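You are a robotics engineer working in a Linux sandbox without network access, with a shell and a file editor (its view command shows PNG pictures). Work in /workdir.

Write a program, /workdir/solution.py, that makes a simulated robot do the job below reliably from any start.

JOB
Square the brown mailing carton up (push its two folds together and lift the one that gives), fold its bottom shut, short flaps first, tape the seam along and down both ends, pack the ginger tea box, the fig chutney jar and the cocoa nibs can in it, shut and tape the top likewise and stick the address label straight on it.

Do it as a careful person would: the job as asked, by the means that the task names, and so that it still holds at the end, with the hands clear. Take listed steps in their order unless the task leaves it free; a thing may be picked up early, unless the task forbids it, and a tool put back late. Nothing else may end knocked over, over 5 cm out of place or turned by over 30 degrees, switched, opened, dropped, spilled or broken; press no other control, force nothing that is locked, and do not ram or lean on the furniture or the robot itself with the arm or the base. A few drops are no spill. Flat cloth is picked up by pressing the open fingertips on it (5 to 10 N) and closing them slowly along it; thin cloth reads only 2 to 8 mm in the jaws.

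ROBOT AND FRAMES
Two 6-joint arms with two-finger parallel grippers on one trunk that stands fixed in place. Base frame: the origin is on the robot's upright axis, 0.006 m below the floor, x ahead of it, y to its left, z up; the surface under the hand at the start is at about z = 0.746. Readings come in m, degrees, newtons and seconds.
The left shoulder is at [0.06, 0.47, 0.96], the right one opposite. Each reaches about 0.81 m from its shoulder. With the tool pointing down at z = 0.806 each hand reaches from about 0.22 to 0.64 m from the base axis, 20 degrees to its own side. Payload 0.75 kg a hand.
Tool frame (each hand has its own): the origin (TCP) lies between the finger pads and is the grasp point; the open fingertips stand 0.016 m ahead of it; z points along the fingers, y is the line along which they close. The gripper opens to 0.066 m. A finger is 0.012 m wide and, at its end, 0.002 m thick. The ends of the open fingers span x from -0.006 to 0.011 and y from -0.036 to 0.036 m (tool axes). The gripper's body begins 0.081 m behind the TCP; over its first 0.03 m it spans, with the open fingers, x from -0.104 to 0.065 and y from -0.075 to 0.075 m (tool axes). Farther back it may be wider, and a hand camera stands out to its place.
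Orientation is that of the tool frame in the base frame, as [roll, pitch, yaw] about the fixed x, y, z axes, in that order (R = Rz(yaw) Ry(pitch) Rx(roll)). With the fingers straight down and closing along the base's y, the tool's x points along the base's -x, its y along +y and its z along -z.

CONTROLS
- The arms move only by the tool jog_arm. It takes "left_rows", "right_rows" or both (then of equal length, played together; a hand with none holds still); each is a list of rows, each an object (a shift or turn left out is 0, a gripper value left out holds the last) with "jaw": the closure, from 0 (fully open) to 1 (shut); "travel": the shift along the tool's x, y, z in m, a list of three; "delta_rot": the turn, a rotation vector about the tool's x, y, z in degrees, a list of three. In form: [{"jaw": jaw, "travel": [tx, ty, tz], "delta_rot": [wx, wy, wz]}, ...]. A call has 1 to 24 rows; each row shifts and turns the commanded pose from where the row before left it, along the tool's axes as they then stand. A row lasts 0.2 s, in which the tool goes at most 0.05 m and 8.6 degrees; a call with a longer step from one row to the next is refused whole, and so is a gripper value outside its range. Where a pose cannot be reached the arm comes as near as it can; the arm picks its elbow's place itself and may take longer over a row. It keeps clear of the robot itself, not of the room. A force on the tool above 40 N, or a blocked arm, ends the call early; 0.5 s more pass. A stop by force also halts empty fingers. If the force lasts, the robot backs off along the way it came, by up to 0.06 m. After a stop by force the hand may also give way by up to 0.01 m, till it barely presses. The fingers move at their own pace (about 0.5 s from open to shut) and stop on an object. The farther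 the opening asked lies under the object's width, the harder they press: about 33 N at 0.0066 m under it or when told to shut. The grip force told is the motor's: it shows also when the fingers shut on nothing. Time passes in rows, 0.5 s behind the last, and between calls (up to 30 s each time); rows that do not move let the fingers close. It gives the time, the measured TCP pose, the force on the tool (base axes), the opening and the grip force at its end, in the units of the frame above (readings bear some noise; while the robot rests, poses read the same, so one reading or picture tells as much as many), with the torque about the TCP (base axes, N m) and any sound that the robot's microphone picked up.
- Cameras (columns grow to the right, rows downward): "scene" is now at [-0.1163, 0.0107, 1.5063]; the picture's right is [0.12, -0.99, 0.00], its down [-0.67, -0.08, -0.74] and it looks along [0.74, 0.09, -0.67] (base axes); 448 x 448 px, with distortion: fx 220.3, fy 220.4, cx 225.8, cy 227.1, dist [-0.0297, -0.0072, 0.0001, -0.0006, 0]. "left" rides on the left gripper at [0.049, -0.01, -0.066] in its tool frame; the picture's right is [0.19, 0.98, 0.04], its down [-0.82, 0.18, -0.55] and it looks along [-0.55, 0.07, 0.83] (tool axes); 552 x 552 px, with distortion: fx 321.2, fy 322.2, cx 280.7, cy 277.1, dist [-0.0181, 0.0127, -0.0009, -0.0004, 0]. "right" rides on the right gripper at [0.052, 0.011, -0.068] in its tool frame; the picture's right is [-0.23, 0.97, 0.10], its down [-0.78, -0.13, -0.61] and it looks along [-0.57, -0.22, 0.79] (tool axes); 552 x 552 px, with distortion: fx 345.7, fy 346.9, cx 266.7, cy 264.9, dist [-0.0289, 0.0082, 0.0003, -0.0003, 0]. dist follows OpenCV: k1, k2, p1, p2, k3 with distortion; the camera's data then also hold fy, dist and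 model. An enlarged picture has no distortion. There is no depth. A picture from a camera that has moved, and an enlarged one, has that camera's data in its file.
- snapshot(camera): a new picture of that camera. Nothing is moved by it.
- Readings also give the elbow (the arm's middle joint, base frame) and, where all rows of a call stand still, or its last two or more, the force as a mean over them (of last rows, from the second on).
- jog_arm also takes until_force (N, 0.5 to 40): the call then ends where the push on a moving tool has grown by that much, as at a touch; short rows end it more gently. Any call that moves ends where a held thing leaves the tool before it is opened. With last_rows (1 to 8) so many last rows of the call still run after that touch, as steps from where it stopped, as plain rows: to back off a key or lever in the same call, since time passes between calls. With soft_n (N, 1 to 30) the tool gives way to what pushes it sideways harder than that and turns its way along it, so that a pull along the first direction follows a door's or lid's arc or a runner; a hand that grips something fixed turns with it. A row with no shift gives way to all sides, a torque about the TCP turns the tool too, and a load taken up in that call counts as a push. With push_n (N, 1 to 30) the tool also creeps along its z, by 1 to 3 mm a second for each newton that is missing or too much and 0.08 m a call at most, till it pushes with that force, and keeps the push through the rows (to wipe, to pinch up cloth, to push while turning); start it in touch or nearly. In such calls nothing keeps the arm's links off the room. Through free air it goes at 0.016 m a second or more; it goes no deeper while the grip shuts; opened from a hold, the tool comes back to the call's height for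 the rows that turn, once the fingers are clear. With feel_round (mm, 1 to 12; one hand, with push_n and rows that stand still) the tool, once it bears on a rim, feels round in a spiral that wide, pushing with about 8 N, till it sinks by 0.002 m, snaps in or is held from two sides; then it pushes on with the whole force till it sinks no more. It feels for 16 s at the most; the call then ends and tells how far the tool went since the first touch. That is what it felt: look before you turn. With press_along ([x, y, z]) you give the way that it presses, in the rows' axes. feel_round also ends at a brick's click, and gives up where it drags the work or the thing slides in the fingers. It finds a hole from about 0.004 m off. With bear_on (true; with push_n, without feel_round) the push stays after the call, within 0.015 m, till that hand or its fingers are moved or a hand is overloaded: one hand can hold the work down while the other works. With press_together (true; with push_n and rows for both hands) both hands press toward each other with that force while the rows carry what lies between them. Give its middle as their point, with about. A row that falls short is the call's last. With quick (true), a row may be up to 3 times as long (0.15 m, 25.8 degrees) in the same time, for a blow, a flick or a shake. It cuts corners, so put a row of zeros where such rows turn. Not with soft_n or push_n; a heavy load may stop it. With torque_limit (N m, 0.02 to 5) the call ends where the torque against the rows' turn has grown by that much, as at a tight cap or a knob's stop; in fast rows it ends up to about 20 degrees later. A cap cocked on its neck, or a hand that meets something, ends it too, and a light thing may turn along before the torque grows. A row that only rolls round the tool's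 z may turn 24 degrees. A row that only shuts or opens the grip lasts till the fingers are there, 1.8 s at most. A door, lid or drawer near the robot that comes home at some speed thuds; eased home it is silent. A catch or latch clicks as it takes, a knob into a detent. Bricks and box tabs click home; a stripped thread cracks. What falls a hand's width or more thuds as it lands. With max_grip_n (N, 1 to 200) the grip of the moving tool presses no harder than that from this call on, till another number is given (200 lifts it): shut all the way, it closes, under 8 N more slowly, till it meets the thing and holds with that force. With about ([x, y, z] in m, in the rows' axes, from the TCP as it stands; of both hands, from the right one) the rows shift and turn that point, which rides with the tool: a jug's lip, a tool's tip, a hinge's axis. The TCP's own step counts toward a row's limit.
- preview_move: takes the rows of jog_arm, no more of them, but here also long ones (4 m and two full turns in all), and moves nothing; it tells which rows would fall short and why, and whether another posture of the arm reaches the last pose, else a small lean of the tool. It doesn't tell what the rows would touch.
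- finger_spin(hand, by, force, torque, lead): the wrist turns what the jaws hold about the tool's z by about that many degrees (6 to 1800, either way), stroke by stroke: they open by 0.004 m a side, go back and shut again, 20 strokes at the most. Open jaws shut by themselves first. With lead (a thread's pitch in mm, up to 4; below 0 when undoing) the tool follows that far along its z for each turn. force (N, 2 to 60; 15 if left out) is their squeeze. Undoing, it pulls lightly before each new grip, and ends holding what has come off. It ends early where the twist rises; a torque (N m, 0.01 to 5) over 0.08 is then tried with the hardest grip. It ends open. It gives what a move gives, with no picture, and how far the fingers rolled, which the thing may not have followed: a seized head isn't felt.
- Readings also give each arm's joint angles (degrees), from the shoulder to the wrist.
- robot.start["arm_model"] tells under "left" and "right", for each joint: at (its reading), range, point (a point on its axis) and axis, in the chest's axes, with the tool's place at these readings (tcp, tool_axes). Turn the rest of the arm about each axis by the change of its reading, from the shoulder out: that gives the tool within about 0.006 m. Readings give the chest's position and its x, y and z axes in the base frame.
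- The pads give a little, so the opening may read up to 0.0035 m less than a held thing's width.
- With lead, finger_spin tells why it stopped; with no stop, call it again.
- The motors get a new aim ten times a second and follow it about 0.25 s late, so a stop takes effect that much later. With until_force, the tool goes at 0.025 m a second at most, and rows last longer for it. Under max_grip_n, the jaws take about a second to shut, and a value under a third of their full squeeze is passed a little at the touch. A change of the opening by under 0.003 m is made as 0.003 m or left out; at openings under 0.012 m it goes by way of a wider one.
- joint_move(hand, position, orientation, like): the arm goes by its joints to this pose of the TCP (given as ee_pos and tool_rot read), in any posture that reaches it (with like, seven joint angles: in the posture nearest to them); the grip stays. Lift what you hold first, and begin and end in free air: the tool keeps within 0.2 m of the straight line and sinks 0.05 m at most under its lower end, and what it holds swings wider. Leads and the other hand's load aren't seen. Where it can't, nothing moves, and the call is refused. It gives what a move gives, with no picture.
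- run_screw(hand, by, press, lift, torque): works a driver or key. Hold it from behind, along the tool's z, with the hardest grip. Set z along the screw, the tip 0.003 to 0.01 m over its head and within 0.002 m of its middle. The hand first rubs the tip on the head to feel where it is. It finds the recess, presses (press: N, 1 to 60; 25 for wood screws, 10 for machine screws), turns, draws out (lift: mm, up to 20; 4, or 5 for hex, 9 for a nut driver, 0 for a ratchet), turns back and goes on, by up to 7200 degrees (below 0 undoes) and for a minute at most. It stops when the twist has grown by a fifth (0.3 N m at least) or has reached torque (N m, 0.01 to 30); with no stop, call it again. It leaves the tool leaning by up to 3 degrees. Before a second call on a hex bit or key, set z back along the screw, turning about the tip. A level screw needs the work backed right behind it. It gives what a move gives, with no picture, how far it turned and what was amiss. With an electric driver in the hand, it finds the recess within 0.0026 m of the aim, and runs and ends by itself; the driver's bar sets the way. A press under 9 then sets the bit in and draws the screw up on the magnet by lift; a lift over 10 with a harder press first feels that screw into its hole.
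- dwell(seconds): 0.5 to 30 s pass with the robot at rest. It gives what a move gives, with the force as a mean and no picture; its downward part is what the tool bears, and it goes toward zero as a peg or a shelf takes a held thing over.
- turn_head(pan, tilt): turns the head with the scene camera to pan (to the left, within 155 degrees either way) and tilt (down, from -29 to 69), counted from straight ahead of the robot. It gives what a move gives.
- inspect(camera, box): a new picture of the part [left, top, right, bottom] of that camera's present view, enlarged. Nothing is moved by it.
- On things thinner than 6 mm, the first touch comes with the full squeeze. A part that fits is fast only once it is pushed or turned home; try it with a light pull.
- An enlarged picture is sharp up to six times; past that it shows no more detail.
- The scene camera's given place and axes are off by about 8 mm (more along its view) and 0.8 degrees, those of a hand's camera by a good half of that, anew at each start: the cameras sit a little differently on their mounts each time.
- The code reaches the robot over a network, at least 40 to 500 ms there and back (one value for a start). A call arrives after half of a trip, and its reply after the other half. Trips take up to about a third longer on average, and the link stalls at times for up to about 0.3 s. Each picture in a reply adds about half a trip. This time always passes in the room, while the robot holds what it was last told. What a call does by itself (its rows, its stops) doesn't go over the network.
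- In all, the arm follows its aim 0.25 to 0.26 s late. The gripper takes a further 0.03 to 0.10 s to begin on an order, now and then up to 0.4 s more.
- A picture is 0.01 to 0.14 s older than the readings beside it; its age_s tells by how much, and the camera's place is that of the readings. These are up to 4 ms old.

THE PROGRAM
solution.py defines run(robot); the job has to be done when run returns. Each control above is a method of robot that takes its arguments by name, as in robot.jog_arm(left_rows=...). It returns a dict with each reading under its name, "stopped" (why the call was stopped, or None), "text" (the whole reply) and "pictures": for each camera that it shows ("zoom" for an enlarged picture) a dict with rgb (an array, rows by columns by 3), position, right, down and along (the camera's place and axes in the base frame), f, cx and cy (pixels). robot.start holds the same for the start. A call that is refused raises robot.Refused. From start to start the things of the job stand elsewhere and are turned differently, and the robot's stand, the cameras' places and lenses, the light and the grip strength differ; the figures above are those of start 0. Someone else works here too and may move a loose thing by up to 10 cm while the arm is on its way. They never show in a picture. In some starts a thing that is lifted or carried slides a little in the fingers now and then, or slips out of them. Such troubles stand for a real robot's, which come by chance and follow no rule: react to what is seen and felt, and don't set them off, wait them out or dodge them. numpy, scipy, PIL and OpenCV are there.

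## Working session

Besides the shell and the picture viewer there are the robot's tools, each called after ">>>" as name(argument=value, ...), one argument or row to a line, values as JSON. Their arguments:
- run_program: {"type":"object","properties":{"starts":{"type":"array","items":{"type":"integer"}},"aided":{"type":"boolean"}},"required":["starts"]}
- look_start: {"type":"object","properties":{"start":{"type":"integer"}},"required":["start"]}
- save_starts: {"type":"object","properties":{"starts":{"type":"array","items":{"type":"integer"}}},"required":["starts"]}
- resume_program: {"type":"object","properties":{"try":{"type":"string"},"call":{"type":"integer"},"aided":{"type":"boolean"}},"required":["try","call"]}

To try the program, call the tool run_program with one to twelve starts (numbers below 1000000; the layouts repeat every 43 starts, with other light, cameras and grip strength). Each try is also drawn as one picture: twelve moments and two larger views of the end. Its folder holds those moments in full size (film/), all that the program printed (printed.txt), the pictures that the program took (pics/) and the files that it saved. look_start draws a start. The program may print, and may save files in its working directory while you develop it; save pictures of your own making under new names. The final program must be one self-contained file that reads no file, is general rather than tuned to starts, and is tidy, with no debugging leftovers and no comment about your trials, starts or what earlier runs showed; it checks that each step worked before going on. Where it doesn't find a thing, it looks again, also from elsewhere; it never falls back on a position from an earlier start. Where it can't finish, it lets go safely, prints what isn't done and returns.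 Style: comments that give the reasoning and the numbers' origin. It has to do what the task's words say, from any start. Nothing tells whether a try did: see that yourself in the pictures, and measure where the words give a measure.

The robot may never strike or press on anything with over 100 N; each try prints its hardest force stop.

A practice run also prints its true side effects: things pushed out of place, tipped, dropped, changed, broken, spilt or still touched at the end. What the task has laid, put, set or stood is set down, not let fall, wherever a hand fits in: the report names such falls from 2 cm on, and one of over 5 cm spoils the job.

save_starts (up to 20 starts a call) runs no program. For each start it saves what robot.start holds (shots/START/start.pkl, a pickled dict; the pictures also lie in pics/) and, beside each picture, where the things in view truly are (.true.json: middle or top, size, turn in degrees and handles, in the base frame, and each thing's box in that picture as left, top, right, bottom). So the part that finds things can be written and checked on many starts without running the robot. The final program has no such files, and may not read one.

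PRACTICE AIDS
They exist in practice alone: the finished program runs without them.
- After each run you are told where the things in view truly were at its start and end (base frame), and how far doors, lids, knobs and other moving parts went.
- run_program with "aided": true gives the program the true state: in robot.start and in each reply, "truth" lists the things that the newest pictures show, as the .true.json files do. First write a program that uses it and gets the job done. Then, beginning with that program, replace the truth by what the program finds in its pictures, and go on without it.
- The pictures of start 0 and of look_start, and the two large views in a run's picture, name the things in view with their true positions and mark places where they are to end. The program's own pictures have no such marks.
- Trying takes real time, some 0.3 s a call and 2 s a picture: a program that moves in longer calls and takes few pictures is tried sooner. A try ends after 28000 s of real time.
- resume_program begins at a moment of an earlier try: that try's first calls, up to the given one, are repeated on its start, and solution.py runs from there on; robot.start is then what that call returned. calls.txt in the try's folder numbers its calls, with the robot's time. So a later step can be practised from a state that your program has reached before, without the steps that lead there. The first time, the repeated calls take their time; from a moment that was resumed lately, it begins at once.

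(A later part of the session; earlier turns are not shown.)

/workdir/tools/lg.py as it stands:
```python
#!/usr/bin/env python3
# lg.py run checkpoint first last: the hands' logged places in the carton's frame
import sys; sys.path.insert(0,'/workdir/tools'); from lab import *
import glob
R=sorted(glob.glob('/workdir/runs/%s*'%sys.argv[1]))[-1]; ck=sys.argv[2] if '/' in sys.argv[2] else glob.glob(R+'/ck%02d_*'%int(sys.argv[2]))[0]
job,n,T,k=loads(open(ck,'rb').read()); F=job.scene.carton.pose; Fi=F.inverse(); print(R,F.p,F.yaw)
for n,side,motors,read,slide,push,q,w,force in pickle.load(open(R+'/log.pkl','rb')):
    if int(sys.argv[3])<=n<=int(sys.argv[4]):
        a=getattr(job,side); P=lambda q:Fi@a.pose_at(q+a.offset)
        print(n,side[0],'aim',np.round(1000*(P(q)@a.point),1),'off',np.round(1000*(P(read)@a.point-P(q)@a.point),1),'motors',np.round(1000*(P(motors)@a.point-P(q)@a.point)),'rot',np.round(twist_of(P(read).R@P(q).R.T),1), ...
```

>>> run_program(
  starts=[0,1,2,3,4,5,6,7],
  aided=true,
)

```text
start 0: the program ran to its end; ended at 544 s after 254 calls; force stops 0; side effects: none; picture: runs/077_start0/film.png
truly, at the start (base frame, m): brown mailing carton middle [0.482, -0.117, 0.747], turned -112.0 degrees; ginger tea box middle [0.352, 0.154, 0.776], turned -26.0 degrees; brown mailing carton inside top [0.44, -0.101, 0.824], turned -112.0 degrees; fig chutney jar middle [0.478, 0.081, 0.779], turned -93.0 degrees; cocoa nibs can middle [0.447, 0.244, 0.783], turned -76.0 degrees; address label middle [0.584, 0.161, 0.821], turned -112.0 degrees; brown mailing carton front bottom flap middle [0.399, -0.084, 0.747], turned to 0.0 degrees (shut 90.0, open 0.0); brown mailing carton left bottom flap middle [0.416, -0.053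, 0.754], turned to 0.0 degrees (shut 90.0, open 0.0); brown mailing carton back bottom flap middle [0.343, -0.223, 0.757], turned to 0.0 degrees (shut 90.0, open 0.0); label feeder middle [0.608, 0.151, 0.783], turned -112.0 degrees; brown mailing carton left wall middle [0.495, -0.085, 0.754], turned to 2.0 degrees (shut 90.0, open 0.0); brown mailing carton back wall middle [0.426, -0.256, 0.757], turned to 178.0 degrees (shut 90.0, open 0.0); brown mailing carton left top flap middle [0.574, -0.116, 0.754], turned to 0.0 degrees (shut 90.0, open 0.0); brown mailing carton front top flap middle [0.564, -0.15, 0.747], turned to 0.0 degrees (shut 90.0, open 0.0); brown mailing carton back top flap middle [0.508, -0.289, 0.757], turned to 0.0 degrees (shut 90.0, open 0.0)
truly, at the end (base frame, m): brown mailing carton middle [0.481, -0.116, 0.747], turned -112.0 degrees; ginger tea box middle [0.376, 0.3, 0.776], turned 67.0 degrees; brown mailing carton inside top [0.439, -0.1, 0.824], turned -112.0 degrees; fig chutney jar middle [0.363, -0.495, 0.779], turned -99.0 degrees; cocoa nibs can middle [0.498, 0.26, 0.783], turned 128.0 degrees; address label middle [0.584, 0.161, 0.821], turned -112.0 degrees; brown mailing carton front top flap middle [0.563, -0.149, 0.747], turned to 0.0 degrees (shut 90.0, open 0.0); brown mailing carton back top flap middle [0.508, -0.288, 0.757], turned to 0.0 degrees (shut 90.0, open 0.0); brown mailing carton back wall middle [0.425, -0.255, 0.757], turned to 178.0 degrees (shut 90.0, open 0.0); brown mailing carton left top flap middle [0.572, -0.115, 0.754], turned to 0.0 degrees (shut 90.0, open 0.0); brown mailing carton left wall middle [0.494, -0.084, 0.754], turned to 2.0 degrees (shut 90.0, open 0.0); brown mailing carton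 front bottom flap middle [0.398, -0.083, 0.747], turned to 0.0 degrees (shut 90.0, open 0.0); brown mailing carton back bottom flap middle [0.343, -0.223, 0.757], turned to 0.0 degrees (shut 90.0, open 0.0); brown mailing carton left bottom flap middle [0.415, -0.052, 0.754], turned to 0.0 degrees (shut 90.0, open 0.0); brown mailing carton right bottom flap middle [0.333, -0.257, 0.75], turned to -0.0 degrees (shut 90.0, open 0.0); carton leaflet middle [0.768, -0.208, 0.878], turned -87.0 degrees
truly, parts that move: brown mailing carton front bottom flap turns from 90 (shut) to 0 (open) degrees: 0 at the start, 0 to 0 on the way, 0 at the end; brown mailing carton left bottom flap turns from 90 (shut) to 0 (open) degrees: 0 at the start, 0 to 0 on the way, 0 at the end; brown mailing carton back bottom flap turns from 90 (shut) to 0 (open) degrees: 0 at the start, 0 to 0 on the way, 0 at the end; brown mailing carton left wall turns from 90 (shut) to 0 (open) degrees: 2 at the start, 2 to 2 on the way, 2 at the end; brown mailing carton back wall turns from 90 (shut) to 0 (open) degrees: 178 at the start, 178 to 178 on the way, 178 at the end; brown mailing carton left top flap turns from 90 (shut) to 0 (open) degrees: 0 at the start, 0 to 0 on the way, 0 at the end; brown mailing carton front top flap turns from 90 (shut) to 0 (open) degrees: 0 at the start, 0 to 0 on the way, 0 at the end; brown mailing carton back top flap turns from 90 (shut) to 0 (open) degrees: 0 at the start, 0 to 0 on the way, 0 at the end
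TROUBLE n=162 square_up make_room: the carton does not come to where it can be opened
Trying again, as the carton does not come to where it can be opened.
TROUBLE n=208 square_up make_room: the carton does not come to where it can be opened
Trying again, as the carton does not come to where it can be opened.
TROUBLE n=254 square_up make_room: the carton does not come to where it can be opened
Stopped in 1 square the carton up

start 1: the program ran to its end; ended at 565 s after 205 calls; force stops 0; side effects: parcel back bottom is still touched; parcel front bottom is still touched; parcel gun is still touched; picture: runs/077_start1/film.png
truly, at the start (base frame, m): brown mailing carton middle [0.405, -0.277, 0.744], turned -91.0 degrees; ginger tea box middle [0.296, 0.013, 0.774], turned -72.0 degrees; brown mailing carton inside top [0.36, -0.277, 0.821], turned -91.0 degrees; fig chutney jar middle [0.393, -0.051, 0.775], turned -123.0 degrees; cocoa nibs can middle [0.431, 0.079, 0.78], turned -90.0 degrees; address label middle [0.521, -0.009, 0.817], turned -107.0 degrees; label feeder middle [0.546, -0.017, 0.78], turned -107.0 degrees; brown mailing carton back bottom flap middle [0.314, -0.426, 0.753], turned to 0.3 degrees (shut 90.0, open 0.0); brown mailing carton back wall middle [0.403, -0.427, 0.753], turned to 178.0 degrees (shut 90.0, open 0.0); brown mailing carton front bottom flap middle [0.316, -0.276, 0.744], turned to 0.0 degrees (shut 90.0, open 0.0); brown mailing carton left bottom flap middle [0.32, -0.241, 0.751], turned to 0.0 degrees (shut 90.0, open 0.0); brown mailing carton left wall middle [0.405, -0.242, 0.751], turned to 2.0 degrees (shut 90.0, open 0.0); brown mailing carton back top flap middle [0.492, -0.428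, 0.753], turned to 0.0 degrees (shut 90.0, open 0.0); brown mailing carton front top flap middle [0.494, -0.278, 0.744], turned to 0.0 degrees (shut 90.0, open 0.0); brown mailing carton left top flap middle [0.49, -0.243, 0.751], turned to 0.0 degrees (shut 90.0, open 0.0); red tape gun middle [0.358, -0.644, 0.771], turned -59.0 degrees
truly, at the end (base frame, m): brown mailing carton middle [0.207, -0.237, 0.869], turned -85.0 degrees; ginger tea box middle [0.342, 0.197, 0.774], turned 67.0 degrees; brown mailing carton inside top [0.283, -0.23, 0.913], turned -85.0 degrees; fig chutney jar middle [0.529, -0.613, 0.775], turned -45.0 degrees; cocoa nibs can middle [0.553, -0.175, 0.78], turned -88.0 degrees; address label middle [0.521, -0.009, 0.817], turned -107.0 degrees; brown mailing carton left bottom flap middle [0.277, -0.157, 0.916], turned to 89.7 degrees (shut 90.0, open 0.0); brown mailing carton left wall middle [0.274, -0.119, 0.869], turned to 89.9 degrees (shut 90.0, open 0.0); brown mailing carton front bottom flap middle [0.245, -0.234, 0.919], turned to 90.0 degrees (shut 90.0, open 0.0); brown mailing carton back bottom flap middle [0.322, -0.227, 0.919], turned to 90.0 degrees (shut 90.0, open 0.0); red tape gun middle [0.395, -0.505, 1.037], turned 104.0 degrees; brown mailing carton back wall middle [0.36, -0.224, 0.869], turned to 90.1 degrees (shut 90.0, open 0.0); brown mailing carton right bottom flap middle [0.29, -0.304, 0.916], turned to 89.7 degrees (shut 90.0, open 0.0); brown mailing carton left top flap middle [0.274, -0.119, 0.784], turned to 0.4 degrees (shut 90.0, open 0.0); brown mailing carton front top flap middle [0.208, -0.237, 0.78], turned to 1.3 degrees (shut 90.0, open 0.0); brown mailing carton right wall middle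 [0.293, -0.342, 0.869], turned to 89.9 degrees (shut 90.0, open 0.0)
truly, parts that move: brown mailing carton back bottom flap turns from 90 (shut) to 0 (open) degrees: 0.3 at the start, 0.3 to 90.3 on the way, 90 at the end; brown mailing carton back wall turns from 90 (shut) to 0 (open) degrees: 178 at the start, 45 to 178 on the way, 90.1 at the end; brown mailing carton front bottom flap turns from 90 (shut) to 0 (open) degrees: 0 at the start, 0 to 90.4 on the way, 90 at the end; brown mailing carton left bottom flap turns from 90 (shut) to 0 (open) degrees: 0 at the start, 0 to 92.3 on the way, 89.7 at the end; brown mailing carton left wall turns from 90 (shut) to 0 (open) degrees: 2 at the start, 2 to 135 on the way, 89.9 at the end; brown mailing carton back top flap turns from 90 (shut) to 0 (open) degrees: 0 at the start, -0.8 to 2 on the way, 1 at the end; brown mailing carton front top flap turns from 90 (shut) to 0 (open) degrees: 0 at the start, 0 to 8.5 on the way, 1.3 at the end; brown mailing carton left top flap turns from 90 (shut) to 0 (open) degrees: 0 at the start, 0 to 0.5 on the way, 0.4 at the end
TROUBLE n=164 tape lay_strip enter: the right hand has no room or no reach for its way
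Trying again, as the right hand has no room or no reach for its way.
TROUBLE n=185 tape lay_strip enter: the right hand has no room or no reach for its way
Trying again, as the right hand has no room or no reach for its way.
TROUBLE n=205 tape lay_strip enter travel travel route: the right arm finds no clear way
Stopped in 4 tape the bottom

start 2: the program ran to its end; ended at 484 s after 206 calls; force stops 0; side effects: none; picture: runs/077_start2/film.png
truly, at the start (base frame, m): ginger tea box middle [0.279, 0.022, 0.778], turned 71.0 degrees; brown mailing carton inside top [0.269, -0.286, 0.825], turned -88.0 degrees; fig chutney jar middle [0.354, -0.038, 0.78], turned -92.0 degrees; cocoa nibs can middle [0.392, 0.022, 0.782], turned -105.0 degrees; address label middle [0.505, 0.017, 0.822], turned -119.0 degrees; brown mailing carton back wall middle [0.317, -0.435, 0.758], turned to 178.0 degrees (shut 90.0, open 0.0); brown mailing carton back top flap middle [0.406, -0.433, 0.758], turned to 0.0 degrees (shut 90.0, open 0.0); brown mailing carton back bottom flap middle [0.229, -0.437, 0.758], turned to 0.0 degrees (shut 90.0, open 0.0); brown mailing carton front top flap middle [0.402, -0.283, 0.749], turned to 0.0 degrees (shut 90.0, open 0.0); brown mailing carton left wall middle [0.312, -0.25, 0.755], turned to 2.0 degrees (shut 90.0, open 0.0); brown mailing carton left top flap middle [0.397, -0.248, 0.755], turned to 0.0 degrees (shut 90.0, open 0.0); carton leaflet middle [0.634, -0.341, 0.88], turned -104.0 degrees; brown mailing carton left bottom flap middle [0.227, -0.252, 0.755], turned to 0.0 degrees (shut 90.0, open 0.0); red tape gun middle [0.235, -0.655, 0.776], turned -14.0 degrees
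truly, at the end (base frame, m): brown mailing carton middle [0.316, -0.278, 0.749], turned -88.0 degrees; ginger tea box middle [0.398, 0.125, 0.778], turned -119.0 degrees; brown mailing carton inside top [0.272, -0.279, 0.825], turned -88.0 degrees; fig chutney jar middle [0.53, -0.206, 0.78], turned 23.0 degrees; cocoa nibs can middle [0.523, -0.592, 0.782], turned -120.0 degrees; address label middle [0.505, 0.017, 0.822], turned -119.0 degrees; brown mailing carton left wall middle [0.315, -0.243, 0.755], turned to 2.0 degrees (shut 90.0, open 0.0); brown mailing carton left top flap middle [0.4, -0.24, 0.755], turned to 0.0 degrees (shut 90.0, open 0.0); brown mailing carton front top flap middle [0.405, -0.275, 0.749], turned to 0.0 degrees (shut 90.0, open 0.0); brown mailing carton left bottom flap middle [0.23, -0.245, 0.755], turned to 0.0 degrees (shut 90.0, open 0.0); brown mailing carton front bottom flap middle [0.227, -0.281, 0.749], turned to 0.0 degrees (shut 90.0, open 0.0); brown mailing carton back wall middle [0.321, -0.428, 0.758], turned to 178.0 degrees (shut 90.0, open 0.0); brown mailing carton back top flap middle [0.409, -0.425, 0.758], turned to 0.0 degrees (shut 90.0, open 0.0); brown mailing carton back bottom flap middle [0.232, -0.431, 0.758], turned to 0.0 degrees (shut 90.0, open 0.0); carton leaflet middle [0.634, -0.341, 0.88], turned -104.0 degrees; label feeder middle [0.527, 0.004, 0.784], turned -119.0 degrees
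truly, parts that move: brown mailing carton back wall turns from 90 (shut) to 0 (open) degrees: 178 at the start, 178 to 178 on the way, 178 at the end; brown mailing carton back top flap turns from 90 (shut) to 0 (open) degrees: 0 at the start, 0 to 0 on the way, 0 at the end; brown mailing carton back bottom flap turns from 90 (shut) to 0 (open) degrees: 0 at the start, 0 to 0 on the way, 0 at the end; brown mailing carton front top flap turns from 90 (shut) to 0 (open) degrees: 0 at the start, 0 to 0 on the way, 0 at the end; brown mailing carton left wall turns from 90 (shut) to 0 (open) degrees: 2 at the start, 2 to 2 on the way, 2 at the end; brown mailing carton left top flap turns from 90 (shut) to 0 (open) degrees: 0 at the start, 0 to 0 on the way, 0 at the end; brown mailing carton left bottom flap turns from 90 (shut) to 0 (open) degrees: 0 at the start, 0 to 0 on the way, 0 at the end; brown mailing carton front bottom flap turns from 90 (shut) to 0 (open) degrees: 0 at the start, 0 to 0 on the way, 0 at the end
TROUBLE n=96 square_up make_room clear bring pick trace _logged_play play: a move was stopped: stopped in row 4 (right hand): the held thing left the tool; the commanded pose is now the measured one
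Trying again, as a move was stopped: stopped in row 4 (right hand): the held thing left the tool; the commanded pose is now the measured one.
TROUBLE n=160 square_up make_room: the carton does not come to where it can be opened
Trying again, as the carton does not come to where it can be opened.
TROUBLE n=206 square_up make_room: the carton does not come to where it can be opened
Stopped in 1 square the carton up

start 3: the program ran to its end; ended at 483 s after 207 calls; force stops 0; side effects: none; picture: runs/077_start3/film.png
truly, at the start (base frame, m): brown mailing carton middle [0.411, -0.128, 0.746], turned -84.0 degrees; ginger tea box middle [0.304, 0.188, 0.773], turned -94.0 degrees; brown mailing carton inside top [0.367, -0.133, 0.823], turned -84.0 degrees; fig chutney jar middle [0.39, 0.102, 0.777], turned -91.0 degrees; cocoa nibs can middle [0.382, 0.24, 0.78], turned -103.0 degrees; address label middle [0.525, 0.162, 0.819], turned -98.0 degrees; label feeder middle [0.551, 0.158, 0.782], turned -98.0 degrees; brown mailing carton left bottom flap middle [0.323, -0.102, 0.752], turned to 0.0 degrees (shut 90.0, open 0.0); brown mailing carton front bottom flap middle [0.323, -0.138, 0.746], turned to 0.0 degrees (shut 90.0, open 0.0); brown mailing carton left wall middle [0.407, -0.093, 0.752], turned to 2.0 degrees (shut 90.0, open 0.0); brown mailing carton back bottom flap middle [0.339, -0.287, 0.755], turned to 0.0 degrees (shut 90.0, open 0.0); brown mailing carton left top flap middle [0.492, -0.084, 0.752], turned to 0.0 degrees (shut 90.0, open 0.0); brown mailing carton back wall middle [0.427, -0.277, 0.755], turned to 178.0 degrees (shut 90.0, open 0.0); brown mailing carton front top flap middle [0.499, -0.118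, 0.746], turned to 0.0 degrees (shut 90.0, open 0.0); brown mailing carton back top flap middle [0.516, -0.267, 0.755], turned to 0.0 degrees (shut 90.0, open 0.0)
truly, at the end (base frame, m): brown mailing carton middle [0.387, -0.13, 0.746], turned -86.0 degrees; ginger tea box middle [0.263, 0.303, 0.773], turned 77.0 degrees; brown mailing carton inside top [0.342, -0.133, 0.823], turned -86.0 degrees; fig chutney jar middle [0.291, -0.541, 0.777], turned -74.0 degrees; cocoa nibs can middle [0.441, 0.263, 0.78], turned -10.0 degrees; address label middle [0.525, 0.162, 0.819], turned -98.0 degrees; brown mailing carton left wall middle [0.384, -0.095, 0.752], turned to 2.0 degrees (shut 90.0, open 0.0); brown mailing carton back wall middle [0.398, -0.279, 0.755], turned to 178.0 degrees (shut 90.0, open 0.0); brown mailing carton left bottom flap middle [0.299, -0.101, 0.752], turned to 0.0 degrees (shut 90.0, open 0.0); brown mailing carton left top flap middle [0.469, -0.089, 0.752], turned to 0.0 degrees (shut 90.0, open 0.0); brown mailing carton back bottom flap middle [0.309, -0.286, 0.755], turned to 0.0 degrees (shut 90.0, open 0.0); brown mailing carton back top flap middle [0.486, -0.273, 0.755], turned to 0.0 degrees (shut 90.0, open 0.0); brown mailing carton front bottom flap middle [0.298, -0.136, 0.746], turned to 0.0 degrees (shut 90.0, open 0.0); brown mailing carton front top flap middle [0.475, -0.123, 0.746], turned to 0.0 degrees (shut 90.0, open 0.0); red tape gun middle [0.524, -0.515, 0.773], turned 21.0 degrees; label feeder middle [0.551, 0.158, 0.782], turned -98.0 degrees
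truly, parts that move: brown mailing carton left bottom flap turns from 90 (shut) to 0 (open) degrees: 0 at the start, 0 to 0 on the way, 0 at the end; brown mailing carton front bottom flap turns from 90 (shut) to 0 (open) degrees: 0 at the start, 0 to 0 on the way, 0 at the end; brown mailing carton left wall turns from 90 (shut) to 0 (open) degrees: 2 at the start, 2 to 2.1 on the way, 2 at the end; brown mailing carton back bottom flap turns from 90 (shut) to 0 (open) degrees: 0 at the start, 0 to 0 on the way, 0 at the end; brown mailing carton left top flap turns from 90 (shut) to 0 (open) degrees: 0 at the start, 0 to 0 on the way, 0 at the end; brown mailing carton back wall turns from 90 (shut) to 0 (open) degrees: 178 at the start, 178 to 178 on the way, 178 at the end; brown mailing carton front top flap turns from 90 (shut) to 0 (open) degrees: 0 at the start, 0 to 0 on the way, 0 at the end; brown mailing carton back top flap turns from 90 (shut) to 0 (open) degrees: 0 at the start, 0 to 0 on the way, 0 at the end
TROUBLE n=107 square_up make_room clear bring pick trace _logged_play play: a move was stopped: stopped in row 4 (right hand): the held thing left the tool; the commanded pose is now the measured one
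Trying again, as a move was stopped: stopped in row 4 (right hand): the held thing left the tool; the commanded pose is now the measured one.
TROUBLE n=167 square_up make_room: the carton does not come to where it can be opened
Trying again, as the carton does not come to where it can be opened.
TROUBLE n=207 square_up make_room: the carton does not come to where it can be opened
Stopped in 1 square the carton up

start 4: the program ran to its end; ended at 409 s after 161 calls; force stops 0; side effects: none; picture: runs/077_start4/film.png
truly, at the start (base frame, m): brown mailing carton middle [0.481, -0.216, 0.746], turned -104.0 degrees; ginger tea box middle [0.374, 0.075, 0.774], turned -54.0 degrees; brown mailing carton inside top [0.438, -0.205, 0.822], turned -104.0 degrees; fig chutney jar middle [0.465, 0.042, 0.777], turned -108.0 degrees; cocoa nibs can middle [0.458, 0.189, 0.782], turned -136.0 degrees; address label middle [0.607, 0.073, 0.819], turned -76.0 degrees; brown mailing carton left bottom flap middle [0.407, -0.162, 0.752], turned to 0.0 degrees (shut 90.0, open 0.0); brown mailing carton front bottom flap middle [0.395, -0.195, 0.746], turned to 0.0 degrees (shut 90.0, open 0.0); brown mailing carton back bottom flap middle [0.359, -0.34, 0.755], turned to 0.0 degrees (shut 90.0, open 0.0); brown mailing carton left wall middle [0.49, -0.182, 0.752], turned to 2.0 degrees (shut 90.0, open 0.0); brown mailing carton back wall middle [0.445, -0.362, 0.755], turned to 178.0 degrees (shut 90.0, open 0.0); label feeder middle [0.632, 0.079, 0.781], turned -76.0 degrees; brown mailing carton left top flap middle [0.572, -0.203, 0.752], turned to 0.0 degrees (shut 90.0, open 0.0); brown mailing carton front top flap middle [0.568,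 -0.238, 0.746], turned to 0.0 degrees (shut 90.0, open 0.0); brown mailing carton back top flap middle [0.531, -0.383, 0.755], turned to 0.0 degrees (shut 90.0, open 0.0)
truly, at the end (base frame, m): brown mailing carton middle [0.481, -0.216, 0.746], turned -104.0 degrees; ginger tea box middle [0.616, -0.591, 0.774], turned 167.0 degrees; brown mailing carton inside top [0.438, -0.205, 0.822], turned -104.0 degrees; fig chutney jar middle [0.383, 0.212, 0.777], turned 58.0 degrees; cocoa nibs can middle [0.458, 0.189, 0.782], turned -136.0 degrees; address label middle [0.607, 0.073, 0.819], turned -76.0 degrees; brown mailing carton left wall middle [0.49, -0.182, 0.752], turned to 2.0 degrees (shut 90.0, open 0.0); brown mailing carton left bottom flap middle [0.407, -0.162, 0.752], turned to 0.0 degrees (shut 90.0, open 0.0); brown mailing carton front bottom flap middle [0.395, -0.195, 0.746], turned to 0.0 degrees (shut 90.0, open 0.0); brown mailing carton left top flap middle [0.572, -0.203, 0.752], turned to 0.0 degrees (shut 90.0, open 0.0); brown mailing carton front top flap middle [0.568, -0.238, 0.746], turned to 0.0 degrees (shut 90.0, open 0.0); brown mailing carton back wall middle [0.445, -0.362, 0.755], turned to 178.0 degrees (shut 90.0, open 0.0); brown mailing carton back bottom flap middle [0.359, -0.34, 0.755], turned to 0.0 degrees (shut 90.0, open 0.0); brown mailing carton back top flap middle [0.531, -0.383, 0.755], turned to 0.0 degrees (shut 90.0, open 0.0); brown mailing carton right bottom flap middle [0.354, -0.375, 0.748], turned to -0.0 degrees (shut 90.0, open 0.0); carton leaflet middle [0.738, -0.333, 0.876], turned -105.0 degrees
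truly, parts that move: brown mailing carton left bottom flap turns from 90 (shut) to 0 (open) degrees: 0 at the start, 0 to 0 on the way, 0 at the end; brown mailing carton front bottom flap turns from 90 (shut) to 0 (open) degrees: 0 at the start, 0 to 0 on the way, 0 at the end; brown mailing carton back bottom flap turns from 90 (shut) to 0 (open) degrees: 0 at the start, 0 to 0 on the way, 0 at the end; brown mailing carton left wall turns from 90 (shut) to 0 (open) degrees: 2 at the start, 2 to 2 on the way, 2 at the end; brown mailing carton back wall turns from 90 (shut) to 0 (open) degrees: 178 at the start, 178 to 178 on the way, 178 at the end; brown mailing carton left top flap turns from 90 (shut) to 0 (open) degrees: 0 at the start, 0 to 0 on the way, 0 at the end; brown mailing carton front top flap turns from 90 (shut) to 0 (open) degrees: 0 at the start, 0 to 0 on the way, 0 at the end; brown mailing carton back top flap turns from 90 (shut) to 0 (open) degrees: 0 at the start, 0 to 0 on the way, 0 at the end
TROUBLE n=84 square_up make_room clear bring pick trace _logged_play play: a move was stopped: stopped in row 4 (left hand): the held thing left the tool; the commanded pose is now the measured one
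Trying again, as a move was stopped: stopped in row 4 (left hand): the held thing left the tool; the commanded pose is now the measured one.
TROUBLE n=98 square_up make_room clear bring pick grip: the jaws did not close on the fig chutney jar
Trying again, as the jaws did not close on the fig chutney jar.
TROUBLE n=161 square_up make_room: the carton does not come to where it can be opened
Stopped in 1 square the carton up

start 5: the program ran to its end; ended at 863 s after 276 calls; force stops 0; side effects: parcel left bottom is still touched; parcel gun is still touched; parcel back bottom is still touched; parcel front bottom is still touched; picture: runs/077_start5/film.png
truly, at the start (base frame, m): brown mailing carton middle [0.368, -0.337, 0.74], turned -85.0 degrees; ginger tea box middle [0.266, -0.007, 0.77], turned -122.0 degrees; brown mailing carton inside top [0.324, -0.341, 0.817], turned -85.0 degrees; fig chutney jar middle [0.413, -0.09, 0.772], turned -102.0 degrees; cocoa nibs can middle [0.365, 0.008, 0.776], turned -103.0 degrees; address label middle [0.52, -0.029, 0.814], turned -84.0 degrees; brown mailing carton back wall middle [0.382, -0.486, 0.75], turned to 178.0 degrees (shut 90.0, open 0.0); brown mailing carton left wall middle [0.365, -0.302, 0.747], turned to 2.0 degrees (shut 90.0, open 0.0); brown mailing carton back bottom flap middle [0.293, -0.494, 0.75], turned to 0.0 degrees (shut 90.0, open 0.0); brown mailing carton front bottom flap middle [0.28, -0.345, 0.74], turned to 0.0 degrees (shut 90.0, open 0.0); brown mailing carton left bottom flap middle [0.281, -0.309, 0.747], turned to 0.0 degrees (shut 90.0, open 0.0); brown mailing carton back top flap middle [0.47, -0.478, 0.75], turned to 0.0 degrees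 (shut 90.0, open 0.0); brown mailing carton front top flap middle [0.457, -0.329, 0.74], turned to 0.0 degrees (shut 90.0, open 0.0); brown mailing carton left top flap middle [0.45, -0.294, 0.747], turned to 0.0 degrees (shut 90.0, open 0.0); carton leaflet middle [0.675, -0.358, 0.871], turned -95.0 degrees
truly, at the end (base frame, m): brown mailing carton middle [0.27, -0.192, 0.865], turned -79.0 degrees; ginger tea box middle [0.399, 0.084, 0.77], turned 59.0 degrees; fig chutney jar middle [0.54, -0.198, 0.772], turned -42.0 degrees; cocoa nibs can middle [0.542, -0.278, 0.776], turned -81.0 degrees; address label middle [0.52, -0.029, 0.814], turned -84.0 degrees; brown mailing carton front bottom flap middle [0.3, -0.187, 0.938], turned to 53.7 degrees (shut 90.0, open 0.0); red tape gun middle [0.34, -0.338, 1.023], turned -87.0 degrees; brown mailing carton left wall middle [0.325, -0.069, 0.865], turned to 89.2 degrees (shut 90.0, open 0.0); brown mailing carton back bottom flap middle [0.384, -0.173, 0.916], turned to 90.3 degrees (shut 90.0, open 0.0); brown mailing carton right bottom flap middle [0.359, -0.252, 0.912], turned to 90.0 degrees (shut 90.0, open 0.0); brown mailing carton front top flap middle [0.27, -0.192, 0.776], turned to 0.8 degrees (shut 90.0, open 0.0); brown mailing carton left top flap middle [0.325, -0.069, 0.78], turned to -0.0 degrees (shut 90.0, open 0.0); brown mailing carton right wall middle [0.366, -0.289, 0.865], turned to 89.2 degrees (shut 90.0, open 0.0); label feeder middle [0.546, -0.026, 0.776], turned -84.0 degrees; carton leaflet middle [0.675, -0.358, 0.871], turned -95.0 degrees
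truly, parts that move: brown mailing carton back wall turns from 90 (shut) to 0 (open) degrees: 178 at the start, 45 to 178 on the way, 90.8 at the end; brown mailing carton left wall turns from 90 (shut) to 0 (open) degrees: 2 at the start, 2 to 135 on the way, 89.2 at the end; brown mailing carton back bottom flap turns from 90 (shut) to 0 (open) degrees: 0 at the start, -9.5 to 90.3 on the way, 90.3 at the end; brown mailing carton front bottom flap turns from 90 (shut) to 0 (open) degrees: 0 at the start, -1.5 to 90.6 on the way, 53.7 at the end; brown mailing carton left bottom flap turns from 90 (shut) to 0 (open) degrees: 0 at the start, 0 to 101.8 on the way, 97.1 at the end; brown mailing carton back top flap turns from 90 (shut) to 0 (open) degrees: 0 at the start, -4.7 to 7.8 on the way, 3.5 at the end; brown mailing carton front top flap turns from 90 (shut) to 0 (open) degrees: 0 at the start, 0 to 12.1 on the way, 0.8 at the end; brown mailing carton left top flap turns from 90 (shut) to 0 (open) degrees: 0 at the start, 0 to 0 on the way, -0 at the end
TROUBLE n=194 tape lay_strip roll_tape: the tape does not stick
Trying again, as the tape does not stick.
TROUBLE n=235 tape lay_strip roll_tape: the tape does not stick
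Trying again, as the tape does not stick.
TROUBLE n=276 tape lay_strip roll_tape: the tape does not stick
Stopped in 4 tape the bottom

start 6: the program ran to its end; ended at 468 s after 238 calls; force stops 0; side effects: none; picture: runs/077_start6/film.png
truly, at the start (base frame, m): ginger tea box middle [0.236, -0.011, 0.77], turned -100.0 degrees; brown mailing carton inside top [0.334, -0.249, 0.82], turned -117.0 degrees; fig chutney jar middle [0.334, -0.039, 0.774], turned -111.0 degrees; cocoa nibs can middle [0.415, 0.044, 0.775], turned -113.0 degrees; address label middle [0.495, -0.046, 0.816], turned -88.0 degrees; brown mailing carton back wall middle [0.307, -0.403, 0.752], turned to 178.0 degrees (shut 90.0, open 0.0); brown mailing carton back top flap middle [0.386, -0.443, 0.752], turned to 0.0 degrees (shut 90.0, open 0.0); brown mailing carton front top flap middle [0.453, -0.309, 0.743], turned to 0.0 degrees (shut 90.0, open 0.0); brown mailing carton left wall middle [0.39, -0.237, 0.749], turned to 2.0 degrees (shut 90.0, open 0.0); brown mailing carton left top flap middle [0.466, -0.275, 0.749], turned to 0.0 degrees (shut 90.0, open 0.0); brown mailing carton back bottom flap middle [0.227, -0.363, 0.752], turned to 0.0 degrees (shut 90.0, open 0.0); brown mailing carton front bottom flap middle [0.295, -0.229, 0.743], turned to 0.0 degrees (shut 90.0, open 0.0); brown mailing carton left bottom flap middle [0.314, -0.199, 0.749], turned to 0.0 degrees (shut 90.0, open 0.0); carton leaflet middle [0.639, -0.461, 0.874], turned -101.0 degrees; label feeder middle [0.521, -0.045, 0.779], turned -88.0 degrees
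truly, at the end (base frame, m): brown mailing carton middle [0.355, -0.244, 0.743], turned -114.0 degrees; ginger tea box middle [0.396, 0.158, 0.77], turned 61.0 degrees; brown mailing carton inside top [0.315, -0.226, 0.82], turned -114.0 degrees; fig chutney jar middle [0.453, -0.597, 0.774], turned -39.0 degrees; cocoa nibs can middle [0.556, -0.178, 0.775], turned -84.0 degrees; address label middle [0.495, -0.046, 0.816], turned -88.0 degrees; brown mailing carton back wall middle [0.295, -0.381, 0.752], turned to 178.0 degrees (shut 90.0, open 0.0); brown mailing carton left wall middle [0.369, -0.212, 0.749], turned to 2.0 degrees (shut 90.0, open 0.0); brown mailing carton front top flap middle [0.437, -0.28, 0.743], turned to 0.0 degrees (shut 90.0, open 0.0); brown mailing carton back top flap middle [0.377, -0.417, 0.752], turned to 0.0 degrees (shut 90.0, open 0.0); brown mailing carton front bottom flap middle [0.274, -0.209, 0.743], turned to 0.0 degrees (shut 90.0, open 0.0); brown mailing carton left top flap middle [0.447, -0.246, 0.749], turned to 0.0 degrees (shut 90.0, open 0.0); brown mailing carton back bottom flap middle [0.214, -0.346, 0.752], turned to 0.0 degrees (shut 90.0, open 0.0); brown mailing carton left bottom flap middle [0.292, -0.178, 0.749], turned to 0.0 degrees (shut 90.0, open 0.0); label feeder middle [0.521, -0.045, 0.779], turned -88.0 degrees; carton leaflet middle [0.639, -0.461, 0.874], turned -101.0 degrees
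truly, parts that move: brown mailing carton back wall turns from 90 (shut) to 0 (open) degrees: 178 at the start, 178 to 178 on the way, 178 at the end; brown mailing carton back top flap turns from 90 (shut) to 0 (open) degrees: 0 at the start, 0 to 0 on the way, 0 at the end; brown mailing carton front top flap turns from 90 (shut) to 0 (open) degrees: 0 at the start, 0 to 0 on the way, 0 at the end; brown mailing carton left wall turns from 90 (shut) to 0 (open) degrees: 2 at the start, 2 to 2 on the way, 2 at the end; brown mailing carton left top flap turns from 90 (shut) to 0 (open) degrees: 0 at the start, 0 to 0 on the way, 0 at the end; brown mailing carton back bottom flap turns from 90 (shut) to 0 (open) degrees: 0 at the start, 0 to 0 on the way, 0 at the end; brown mailing carton front bottom flap turns from 90 (shut) to 0 (open) degrees: 0 at the start, 0 to 0 on the way, 0 at the end; brown mailing carton left bottom flap turns from 90 (shut) to 0 (open) degrees: 0 at the start, 0 to 0 on the way, 0 at the end
TROUBLE n=134 square_up make_room: the carton does not come to where it can be opened
Trying again, as the carton does not come to where it can be opened.
TROUBLE n=180 square_up make_room: the carton does not come to where it can be opened
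Trying again, as the carton does not come to where it can be opened.
TROUBLE n=238 square_up make_room: the carton does not come to where it can be opened
Stopped in 1 square the carton up

start 7: the program ran to its end; ended at 655 s after 200 calls; force stops 0; side effects: parcel back bottom is still touched; parcel front bottom is still touched; parcel gun is still touched; picture: runs/077_start7/film.png
truly, at the start (base frame, m): brown mailing carton middle [0.357, -0.229, 0.748], turned -100.0 degrees; ginger tea box middle [0.3, 0.059, 0.775], turned 54.0 degrees; brown mailing carton inside top [0.313, -0.221, 0.825], turned -100.0 degrees; fig chutney jar middle [0.397, -0.012, 0.78], turned -106.0 degrees; cocoa nibs can middle [0.397, 0.07, 0.782], turned -91.0 degrees; address label middle [0.55, 0.031, 0.822], turned -98.0 degrees; label feeder middle [0.576, 0.028, 0.784], turned -98.0 degrees; brown mailing carton left wall middle [0.362, -0.194, 0.755], turned to 2.0 degrees (shut 90.0, open 0.0); brown mailing carton left bottom flap middle [0.279, -0.18, 0.755], turned to 0.0 degrees (shut 90.0, open 0.0); brown mailing carton front bottom flap middle [0.269, -0.214, 0.748], turned to 0.0 degrees (shut 90.0, open 0.0); brown mailing carton left top flap middle [0.446, -0.208, 0.755], turned to 0.0 degrees (shut 90.0, open 0.0); brown mailing carton front top flap middle [0.444, -0.243, 0.748], turned to 0.0 degrees (shut 90.0, open 0.0); brown mailing carton back wall middle [0.332, -0.376, 0.758], turned to 178.0 degrees (shut 90.0, open 0.0); brown mailing carton back bottom flap middle [0.244, -0.362, 0.758], turned to 0.0 degrees (shut 90.0, open 0.0); brown mailing carton back top flap middle [0.419, -0.391, 0.758], turned to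 0.0 degrees (shut 90.0, open 0.0); carton leaflet middle [0.67, -0.384, 0.879], turned -108.0 degrees
truly, at the end (base frame, m): brown mailing carton middle [0.26, -0.23, 0.873], turned -77.0 degrees; ginger tea box middle [0.582, -0.142, 0.775], turned 32.0 degrees; brown mailing carton inside top [0.335, -0.212, 0.918], turned -77.0 degrees; fig chutney jar middle [0.56, -0.265, 0.78], turned 7.0 degrees; cocoa nibs can middle [0.499, -0.602, 0.782], turned -168.0 degrees; address label middle [0.55, 0.031, 0.822], turned -98.0 degrees; brown mailing carton front bottom flap middle [0.297, -0.221, 0.924], turned to 90.1 degrees (shut 90.0, open 0.0); brown mailing carton back bottom flap middle [0.373, -0.204, 0.924], turned to 90.1 degrees (shut 90.0, open 0.0); brown mailing carton left wall middle [0.31, -0.104, 0.873], turned to 89.7 degrees (shut 90.0, open 0.0); red tape gun middle [0.409, -0.493, 1.031], turned 102.0 degrees; brown mailing carton right bottom flap middle [0.352, -0.284, 0.92], turned to 89.8 degrees (shut 90.0, open 0.0); brown mailing carton left top flap middle [0.31, -0.104, 0.788], turned to -0.0 degrees (shut 90.0, open 0.0); brown mailing carton front top flap middle [0.261, -0.229, 0.784], turned to 1.5 degrees (shut 90.0, open 0.0); brown mailing carton right wall middle [0.36, -0.322, 0.873], turned to 89.7 degrees (shut 90.0, open 0.0); brown mailing carton right top flap middle [0.36, -0.322, 0.788], turned to 0.0 degrees (shut 90.0, open 0.0); label feeder middle [0.576, 0.028, 0.784], turned -98.0 degrees
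truly, parts that move: brown mailing carton left wall turns from 90 (shut) to 0 (open) degrees: 2 at the start, 2 to 135 on the way, 89.7 at the end; brown mailing carton left bottom flap turns from 90 (shut) to 0 (open) degrees: 0 at the start, 0 to 94.4 on the way, 89.8 at the end; brown mailing carton front bottom flap turns from 90 (shut) to 0 (open) degrees: 0 at the start, 0 to 90.5 on the way, 90.1 at the end; brown mailing carton left top flap turns from 90 (shut) to 0 (open) degrees: 0 at the start, 0 to 0 on the way, -0 at the end; brown mailing carton front top flap turns from 90 (shut) to 0 (open) degrees: 0 at the start, 0 to 8 on the way, 1.5 at the end; brown mailing carton back wall turns from 90 (shut) to 0 (open) degrees: 178 at the start, 45 to 178 on the way, 90.3 at the end; brown mailing carton back bottom flap turns from 90 (shut) to 0 (open) degrees: 0 at the start, 0 to 90.2 on the way, 90.1 at the end; brown mailing carton back top flap turns from 90 (shut) to 0 (open) degrees: 0 at the start, -0.5 to 2.2 on the way, 0.8 at the end
TROUBLE n=154 tape take_gun trace: the right arm cannot reach along its way
Trying again, as the right arm cannot reach along its way.
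TROUBLE n=178 tape lay_strip enter: the right hand has no room or no reach for its way
Trying again, as the right hand has no room or no reach for its way.
TROUBLE n=200 tape lay_strip enter: the right hand has no room or no reach for its way
Stopped in 4 tape the bottom
```

```bash
cd /workdir && sed -n '1,40p' runs/077_start0/log.txt | cut -c1-170; ls runs/077_start0 | head -20
```

```text
== 0 find the things n=0 t=0
  10 look flat_carton q0.56 (0.496 -0.100 -112) moved [-1 -2] 
        true tilt 0 yaw -112.0 mid [ 0.454 -0.186  0.752] 
  11 look flat_carton q0.55 (0.496 -0.100 -112) moved [ 0 -1] 
        true tilt 0 yaw -112.0 mid [ 0.454 -0.186  0.752] 
  12 look flat_carton q0.42 (0.385 -0.479 -92) moved [ 0 -1] 
        true tilt 0 yaw -112.0 mid [ 0.454 -0.186  0.752] 
  58 look flat_carton q0.84 (0.476 -0.114 -112) moved [0 0] 
        true tilt 0 yaw -112.0 mid [ 0.454 -0.186  0.752] 
  59 look tape_gun q0.78 (0.410 -0.496 37) moved [-1  0]  err [-11   8] 1 
  60 look feeder q0.84 (0.604 0.152 -112) moved [0 0]  err [-4  0] 0 
  61 look leaflet q0.67 (0.667 -0.213 2) moved [0 0]  err [-9  0] -1 
  62 look tea_box q0.98 (0.354 0.157 -26) moved [0 0] length=0.0819 width=0.046 height=0.055 err [2 3] -0 [0.083, 0.048, 0.061]
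  63 look can q0.94 (0.446 0.244 -90) moved [-2 -1] width=0.0568 height=0.0677 err [-1  0] -0 [0.057, 0.057, 0.074]
  64 look jar q0.90 (0.474 0.082 -90) moved [-1  0] width=0.0521 height=0.0652 err [-4  1] 0 [0.052, 0.052, 0.066]
== 1 square the carton up n=65 t=142
  spot (0.410 -0.215 -72) 0.002 ['tap'] 1s
  spot (0.386 -0.024 -97) 0.013 ['gin', 'coc', 'fig'] 2s
  67 look tape_gun(hand) q0.45 (0.397 -0.512 29) moved [-12 -16]  err [-24  -8] -7 
  68 look tape_gun q0.77 (0.410 -0.496 37) moved [0 0]  err [-11   8] 1 
  69 look tape_gun q0.79 (0.410 -0.495 36) moved [0 1]  err [-11   9] 0 
  78 look tape_gun(hand) q0.39 (0.419 -0.650 32) moved [-16  -4]  err [-20  -6] -4 
  79 look tape_gun q0.72 (0.428 -0.636 38) moved [-6 10]  err [-11   8] 2 
  80 look tape_gun q0.82 (0.427 -0.634 37) moved [-2  2]  err [-12  10] 1 
  83 look can(hand) q0.80 (0.446 0.246 -90) moved [1 2] width=0.0527 height=0.0765 err [-1  2] -0 [0.057, 0.057, 0.074]
  93 look can(hand) q0.83 (0.505 0.264 119) moved [5 4] width=0.0516 height=0.0627 err [7 4] -0 [0.057, 0.057, 0.074]
  97 look tea_box(hand) q0.97 (0.356 0.155 -26) moved [ 2 -2] length=0.0821 width=0.0465 height=0.0528 err [4 1] -0 [0.083, 0.048, 0.061]
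  106 look tea_box(hand) q0.99 (0.380 0.299 68) moved [ 0 -1] length=0.075 width=0.0435 height=0.0681 err [ 4 -1] 1 [0.083, 0.048, 0.061]
  107 enter right 0.008 #5 [ 52.  46.  52.   6.  50. -11.] ['pick', 'hover']
  110 look jar(hand) q0.83 (0.477 0.076 -90) moved [ 3 -6] width=0.05 height=0.064 err [-1 -5] 0 [0.052, 0.052, 0.066]
  119 look jar(hand) q0.83 (0.360 -0.499 54) moved [0 1] width=0.05 height=0.064 err [-3 -4] -0 [0.052, 0.052, 0.066]
  122 look flat_carton q0.82 (0.476 -0.113 -112) moved [0 0] 
        true tilt 0 yaw -112.0 mid [ 0.454 -0.186  0.752] bbf=0 btf=0 bw=178 fbf=0 ftf=0 lbf=0 ltf=0 lw=2 rbf=-0 rtf=-0 rw=2
  125 look flat_carton q0.23 (0.397 -0.012 -103) moved [11 11] 
        true tilt 0 yaw -112.0 mid [ 0.453 -0.186  0.752] bbf=0 btf=0 bw=178 fbf=0 ftf=0 lbf=0 ltf=0 lw=2 rbf=-0
  126 look flat_carton q0.78 (0.476 -0.110 -112) moved [ 90 -86] 
        true tilt 0 yaw -112.0 mid [ 0.453 -0.186  0.752] bbf=0 btf=0 bw=178 fbf=0 ftf=0 lbf=0 ltf=0 lw=2 rbf=-0
  127 look flat_carton q0.80 (0.475 -0.113 -112) moved [-1 -3] 
        true tilt 0 yaw -112.0 mid [ 0.453 -0.186  0.752] bbf=0 btf=0 bw=178 fbf=0 ftf=0 lbf=0 ltf=0 lw=2 rbf=-0
  spot (0.475 -0.113 -76) 0.013 [] 0s
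calls.txt
ck01_65.pkl
film
film.png
fit010_flat_carton.jpg
fit011_flat_carton.jpg
fit012_flat_carton.jpg
fit058_flat_carton.jpg
fit059_tape_gun.jpg
fit060_feeder.jpg
fit061_leaflet.jpg
fit062_tea_box.jpg
fit063_can.jpg
fit064_jar.jpg
fit065_table_sides.jpg
fit067_tape_gun.jpg
fit068_tape_gun.jpg
fit069_tape_gun.jpg
fit078_tape_gun.jpg
fit079_tape_gun.jpg
```

```bash
cd /workdir && sed -n '41,60p' runs/077_start0/log.txt | grep -v "true tilt" | cut -c1-140; sed -n '120,126p' runs/077_start0/calls.txt | cut -c1-200; tools/lg.py 077_start0 1 120 132 | cut -c1-200
```

```text
  129 look flat_carton q0.83 (0.475 -0.113 -112) moved [0 0] 
  132 look flat_carton q0.13 (0.484 -0.130 -82) moved [  9 -17] 
  133 look flat_carton q0.81 (0.475 -0.111 -112) moved [0 2] 
  134 look flat_carton q0.84 (0.475 -0.113 -112) moved [ 0 -2] 
  spot (0.475 -0.113 -76) 0.013 [] 0s
  136 look flat_carton q0.83 (0.475 -0.113 -112) moved [0 0] 
  139 look flat_carton q0.14 (0.482 -0.130 -82) moved [  7 -18] 
  140 look flat_carton q0.83 (0.476 -0.110 -112) moved [1 2] 
  141 look flat_carton q0.84 (0.475 -0.112 -112) moved [-1 -2] 
  spot (0.475 -0.112 -76) 0.013 [] 0s
  143 look flat_carton q0.82 (0.475 -0.112 -112) moved [0 0] 
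120 307.2 s jog_arm
121 308.6 s jog_arm
122 308.7 s inspect
123 311.7 s jog_arm
124 316.1 s jog_arm
125 316.3 s inspect
126 316.7 s inspect
/workdir/runs/077_start0 [ 0.4758 -0.1136  0.7529] -112.3629051554526
121 r aim [ 75.1   6.  102. ] off [ 2.7  1.4 -1.5] motors [-4.  2.  6.] rot [ 0.  -0.1 -0.2] push [0. 0. 0.] felt [-14.    8.5   1.8]
123 r aim [75.1  6.  12. ] off [ 3.1 -0.5 -7.8] motors [ 3. -2. -6.] rot [-0.2 -0.8  0. ] push [ 0.  0. -6.] felt [ 2.4 -1.7 -4.1]
124 r aim [ 21.9 -91.8 102. ] off [-0.6  0.5 -1.3] motors [-8.  2. 26.] rot [0.2 0.1 0.6] push [0. 0. 0.] felt [ 4.1 -2.3  5.5]
128 r aim [ 74.9   5.  102. ] off [0.5 1.9 0.6] motors [-3.  4. 21.] rot [ 0.1 -0.  -0. ] push [0. 0. 0.] felt [15.3 -9.3  1. ]
130 r aim [74.9  5.  12. ] off [ 6.7 -0.8 -9.1] motors [ 4.  0. -6.] rot [-0.3 -1.  -0.3] push [ 0.  0. -6.] felt [-0.2  0.1 -3. ]
131 r aim [ 56.8  48.4 102. ] off [ 2.2  3.  -1.3] motors [-5.  6. 29.] rot [-0.  -0.2  0.1] push [0. 0. 0.] felt [-1.8  2.4  7.7]
```

```bash
cd /workdir && for s in 1 2 3 4 5 6 7; do echo "start $s"; grep -E "spot|look flat" runs/077_start$s/log.txt | sed -n '2,16p' | cut -c1-90; done
```

```text
start 1
  56 look flat_carton q0.87 (0.408 -0.269 -90) moved [-1  0] 
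  spot (0.335 -0.230 -80) 0.007 ['gin', 'fig'] 3s
  spot (0.378 -0.194 -76) 0.013 ['gin', 'fig'] 1s
  102 look flat_carton q0.90 (0.408 -0.269 -90) moved [0 0] 
  105 look flat_carton q0.92 (0.383 -0.196 -78) moved [ 5 -2] 
  spot (0.383 -0.196 -78) 0.013 ['coc'] 0s
  119 look flat_carton q0.90 (0.383 -0.196 -78) moved [0 0] 
start 2
  56 look flat_carton q0.89 (0.312 -0.290 -89) moved [0 0] 
  spot (0.350 -0.230 -76) 0.006 ['gin', 'coc', 'fig'] 4s
  spot (0.342 -0.215 -83) 0.013 ['gin', 'coc', 'fig'] 1s
  spot (0.342 -0.215 -83) 0.013 ['fig'] 0s
  120 look flat_carton q0.87 (0.311 -0.290 -89) moved [-1  0] 
  123 look flat_carton q0.12 (0.319 -0.198 -91) moved [-22  17] 
  124 look flat_carton q0.86 (0.312 -0.290 -89) moved [-30 -75] 
  125 look flat_carton q0.86 (0.311 -0.290 -89) moved [-1  0] 
  spot (0.341 -0.215 -83) 0.013 [] 0s
  127 look flat_carton q0.86 (0.311 -0.290 -89) moved [0 0] 
  130 look flat_carton q0.12 (0.319 -0.198 -91) moved [-22  17] 
  131 look flat_carton q0.85 (0.311 -0.291 -89) moved [-30 -76] 
  132 look flat_carton q0.86 (0.311 -0.290 -89) moved [0 1] 
  spot (0.341 -0.215 -83) 0.013 [] 0s
  134 look flat_carton q0.86 (0.311 -0.290 -89) moved [0 0] 
start 3
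  56 look flat_carton q0.90 (0.405 -0.127 -84) moved [1 0] 
  spot (0.350 -0.215 -76) 0.013 ['gin', 'tap'] 4s
  spot (0.330 -0.022 -90) 0.013 ['gin', 'coc', 'fig'] 2s
  spot (0.375 -0.127 -90) 0.013 ['fig'] 1s
  134 look flat_carton q0.89 (0.404 -0.127 -84) moved [-1  0] 
  137 look flat_carton q0.89 (0.384 -0.127 -84) moved [10  0] 
  spot (0.369 -0.127 -90) 0.013 [] 0s
  140 look flat_carton q0.90 (0.384 -0.128 -83) moved [0 0] 
  143 look flat_carton q0.89 (0.382 -0.127 -83) moved [13  0] 
  spot (0.367 -0.127 -90) 0.013 [] 0s
  146 look flat_carton q0.88 (0.382 -0.126 -83) moved [0 1] 
  149 look flat_carton q0.90 (0.381 -0.127 -84) moved [14  0] 
  spot (0.366 -0.127 -90) 0.013 [] 0s
  152 look flat_carton q0.89 (0.381 -0.127 -84) moved [0 0] 
  155 look flat_carton q0.89 (0.372 -0.124 -86) moved [6 3] 
start 4
  11 look flat_carton q0.47 (0.522 -0.072 -102) moved [-1  1] 
  12 look flat_carton q0.45 (0.491 -0.586 -96) moved [-2  0] 
  58 look flat_carton q0.91 (0.478 -0.215 -104) moved [0 0] 
  spot (0.395 -0.200 -72) 0.008 ['gin'] 2s
  spot (0.433 -0.125 -76) 0.013 ['gin', 'fig'] 2s
  spot (0.433 -0.125 -76) 0.013 ['fig'] 1s
  spot (0.433 -0.125 -76) 0.013 ['fig'] 1s
  121 look flat_carton q0.90 (0.478 -0.215 -104) moved [0 0] 
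  124 look flat_carton q0.21 (0.422 -0.149 -84) moved [-11 -23] 
  125 look flat_carton q0.87 (0.479 -0.215 -105) moved [ 45 -90] 
  126 look flat_carton q0.90 (0.478 -0.215 -104) moved [0 0] 
  spot (0.433 -0.125 -76) 0.013 [] 1s
  128 look flat_carton q0.90 (0.478 -0.215 -104) moved [0 0] 
  131 look flat_carton q0.20 (0.420 -0.132 -84) moved [-14  -7] 
  132 look flat_carton q0.88 (0.479 -0.215 -105) moved [ 45 -90] 
start 5
  56 look flat_carton q0.91 (0.367 -0.339 -85) moved [-1  0] 
  spot (0.335 -0.230 -80) 0.006 ['gin', 'coc', 'fig'] 3s
  spot (0.352 -0.234 -83) 0.013 ['gin', 'coc', 'fig'] 1s
  123 look flat_carton q0.91 (0.367 -0.339 -85) moved [0 0] 
  126 look flat_carton q0.91 (0.355 -0.240 -82) moved [ 3 -6] 
  spot (0.355 -0.240 -82) 0.010 [] 0s
  130 look flat_carton q0.89 (0.355 -0.240 -81) moved [0 0] 
start 6
  11 look flat_carton q0.46 (0.524 -0.755 -102) moved [0 0] 
  12 look flat_carton q0.36 (0.433 -0.058 -105) moved [ 1 -4] 
  58 look flat_carton q0.89 (0.371 -0.266 -117) moved [0 0] 
  spot (0.365 -0.200 -72) 0.005 ['gin', 'fig'] 4s
  spot (0.326 -0.236 -90) 0.013 ['gin', 'fig'] 0s
  94 look flat_carton q0.84 (0.371 -0.266 -117) moved [0 0] 
  97 look flat_carton q0.16 (0.306 -0.255 -98) moved [-20 -19] 
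  98 look flat_carton q0.82 (0.372 -0.266 -117) moved [ 46 -30] 
  99 look flat_carton q0.83 (0.372 -0.267 -117) moved [0 0] 
  spot (0.327 -0.237 -90) 0.013 [] 0s
  101 look flat_carton q0.83 (0.372 -0.266 -117) moved [0 0] 
  104 look flat_carton q0.14 (0.339 -0.256 -97) moved [ 12 -20] 
  105 look flat_carton q0.82 (0.372 -0.266 -117) moved [ 45 -29] 
  106 look flat_carton q0.84 (0.371 -0.266 -117) moved [-1  0] 
  spot (0.326 -0.236 -90) 0.013 [] 0s
start 7
  56 look flat_carton q0.89 (0.355 -0.226 -99) moved [0 0] 
  spot (0.350 -0.215 -76) 0.013 ['gin', 'fig'] 3s
  spot (0.370 -0.196 -90) 0.013 ['gin', 'coc', 'fig'] 1s
  104 look flat_carton q0.86 (0.355 -0.226 -99) moved [0 0] 
  107 look flat_carton q0.88 (0.369 -0.194 -91) moved [-1  2] 
  spot (0.369 -0.194 -90) 0.013 [] 0s
  110 look flat_carton q0.88 (0.369 -0.194 -91) moved [0 0] 
  113 look flat_carton q0.88 (0.368 -0.192 -89) moved [-1  2] 
  spot (0.368 -0.192 -89) 0.013 [] 0s
  117 look flat_carton q0.90 (0.368 -0.192 -90) moved [0 0] 
```

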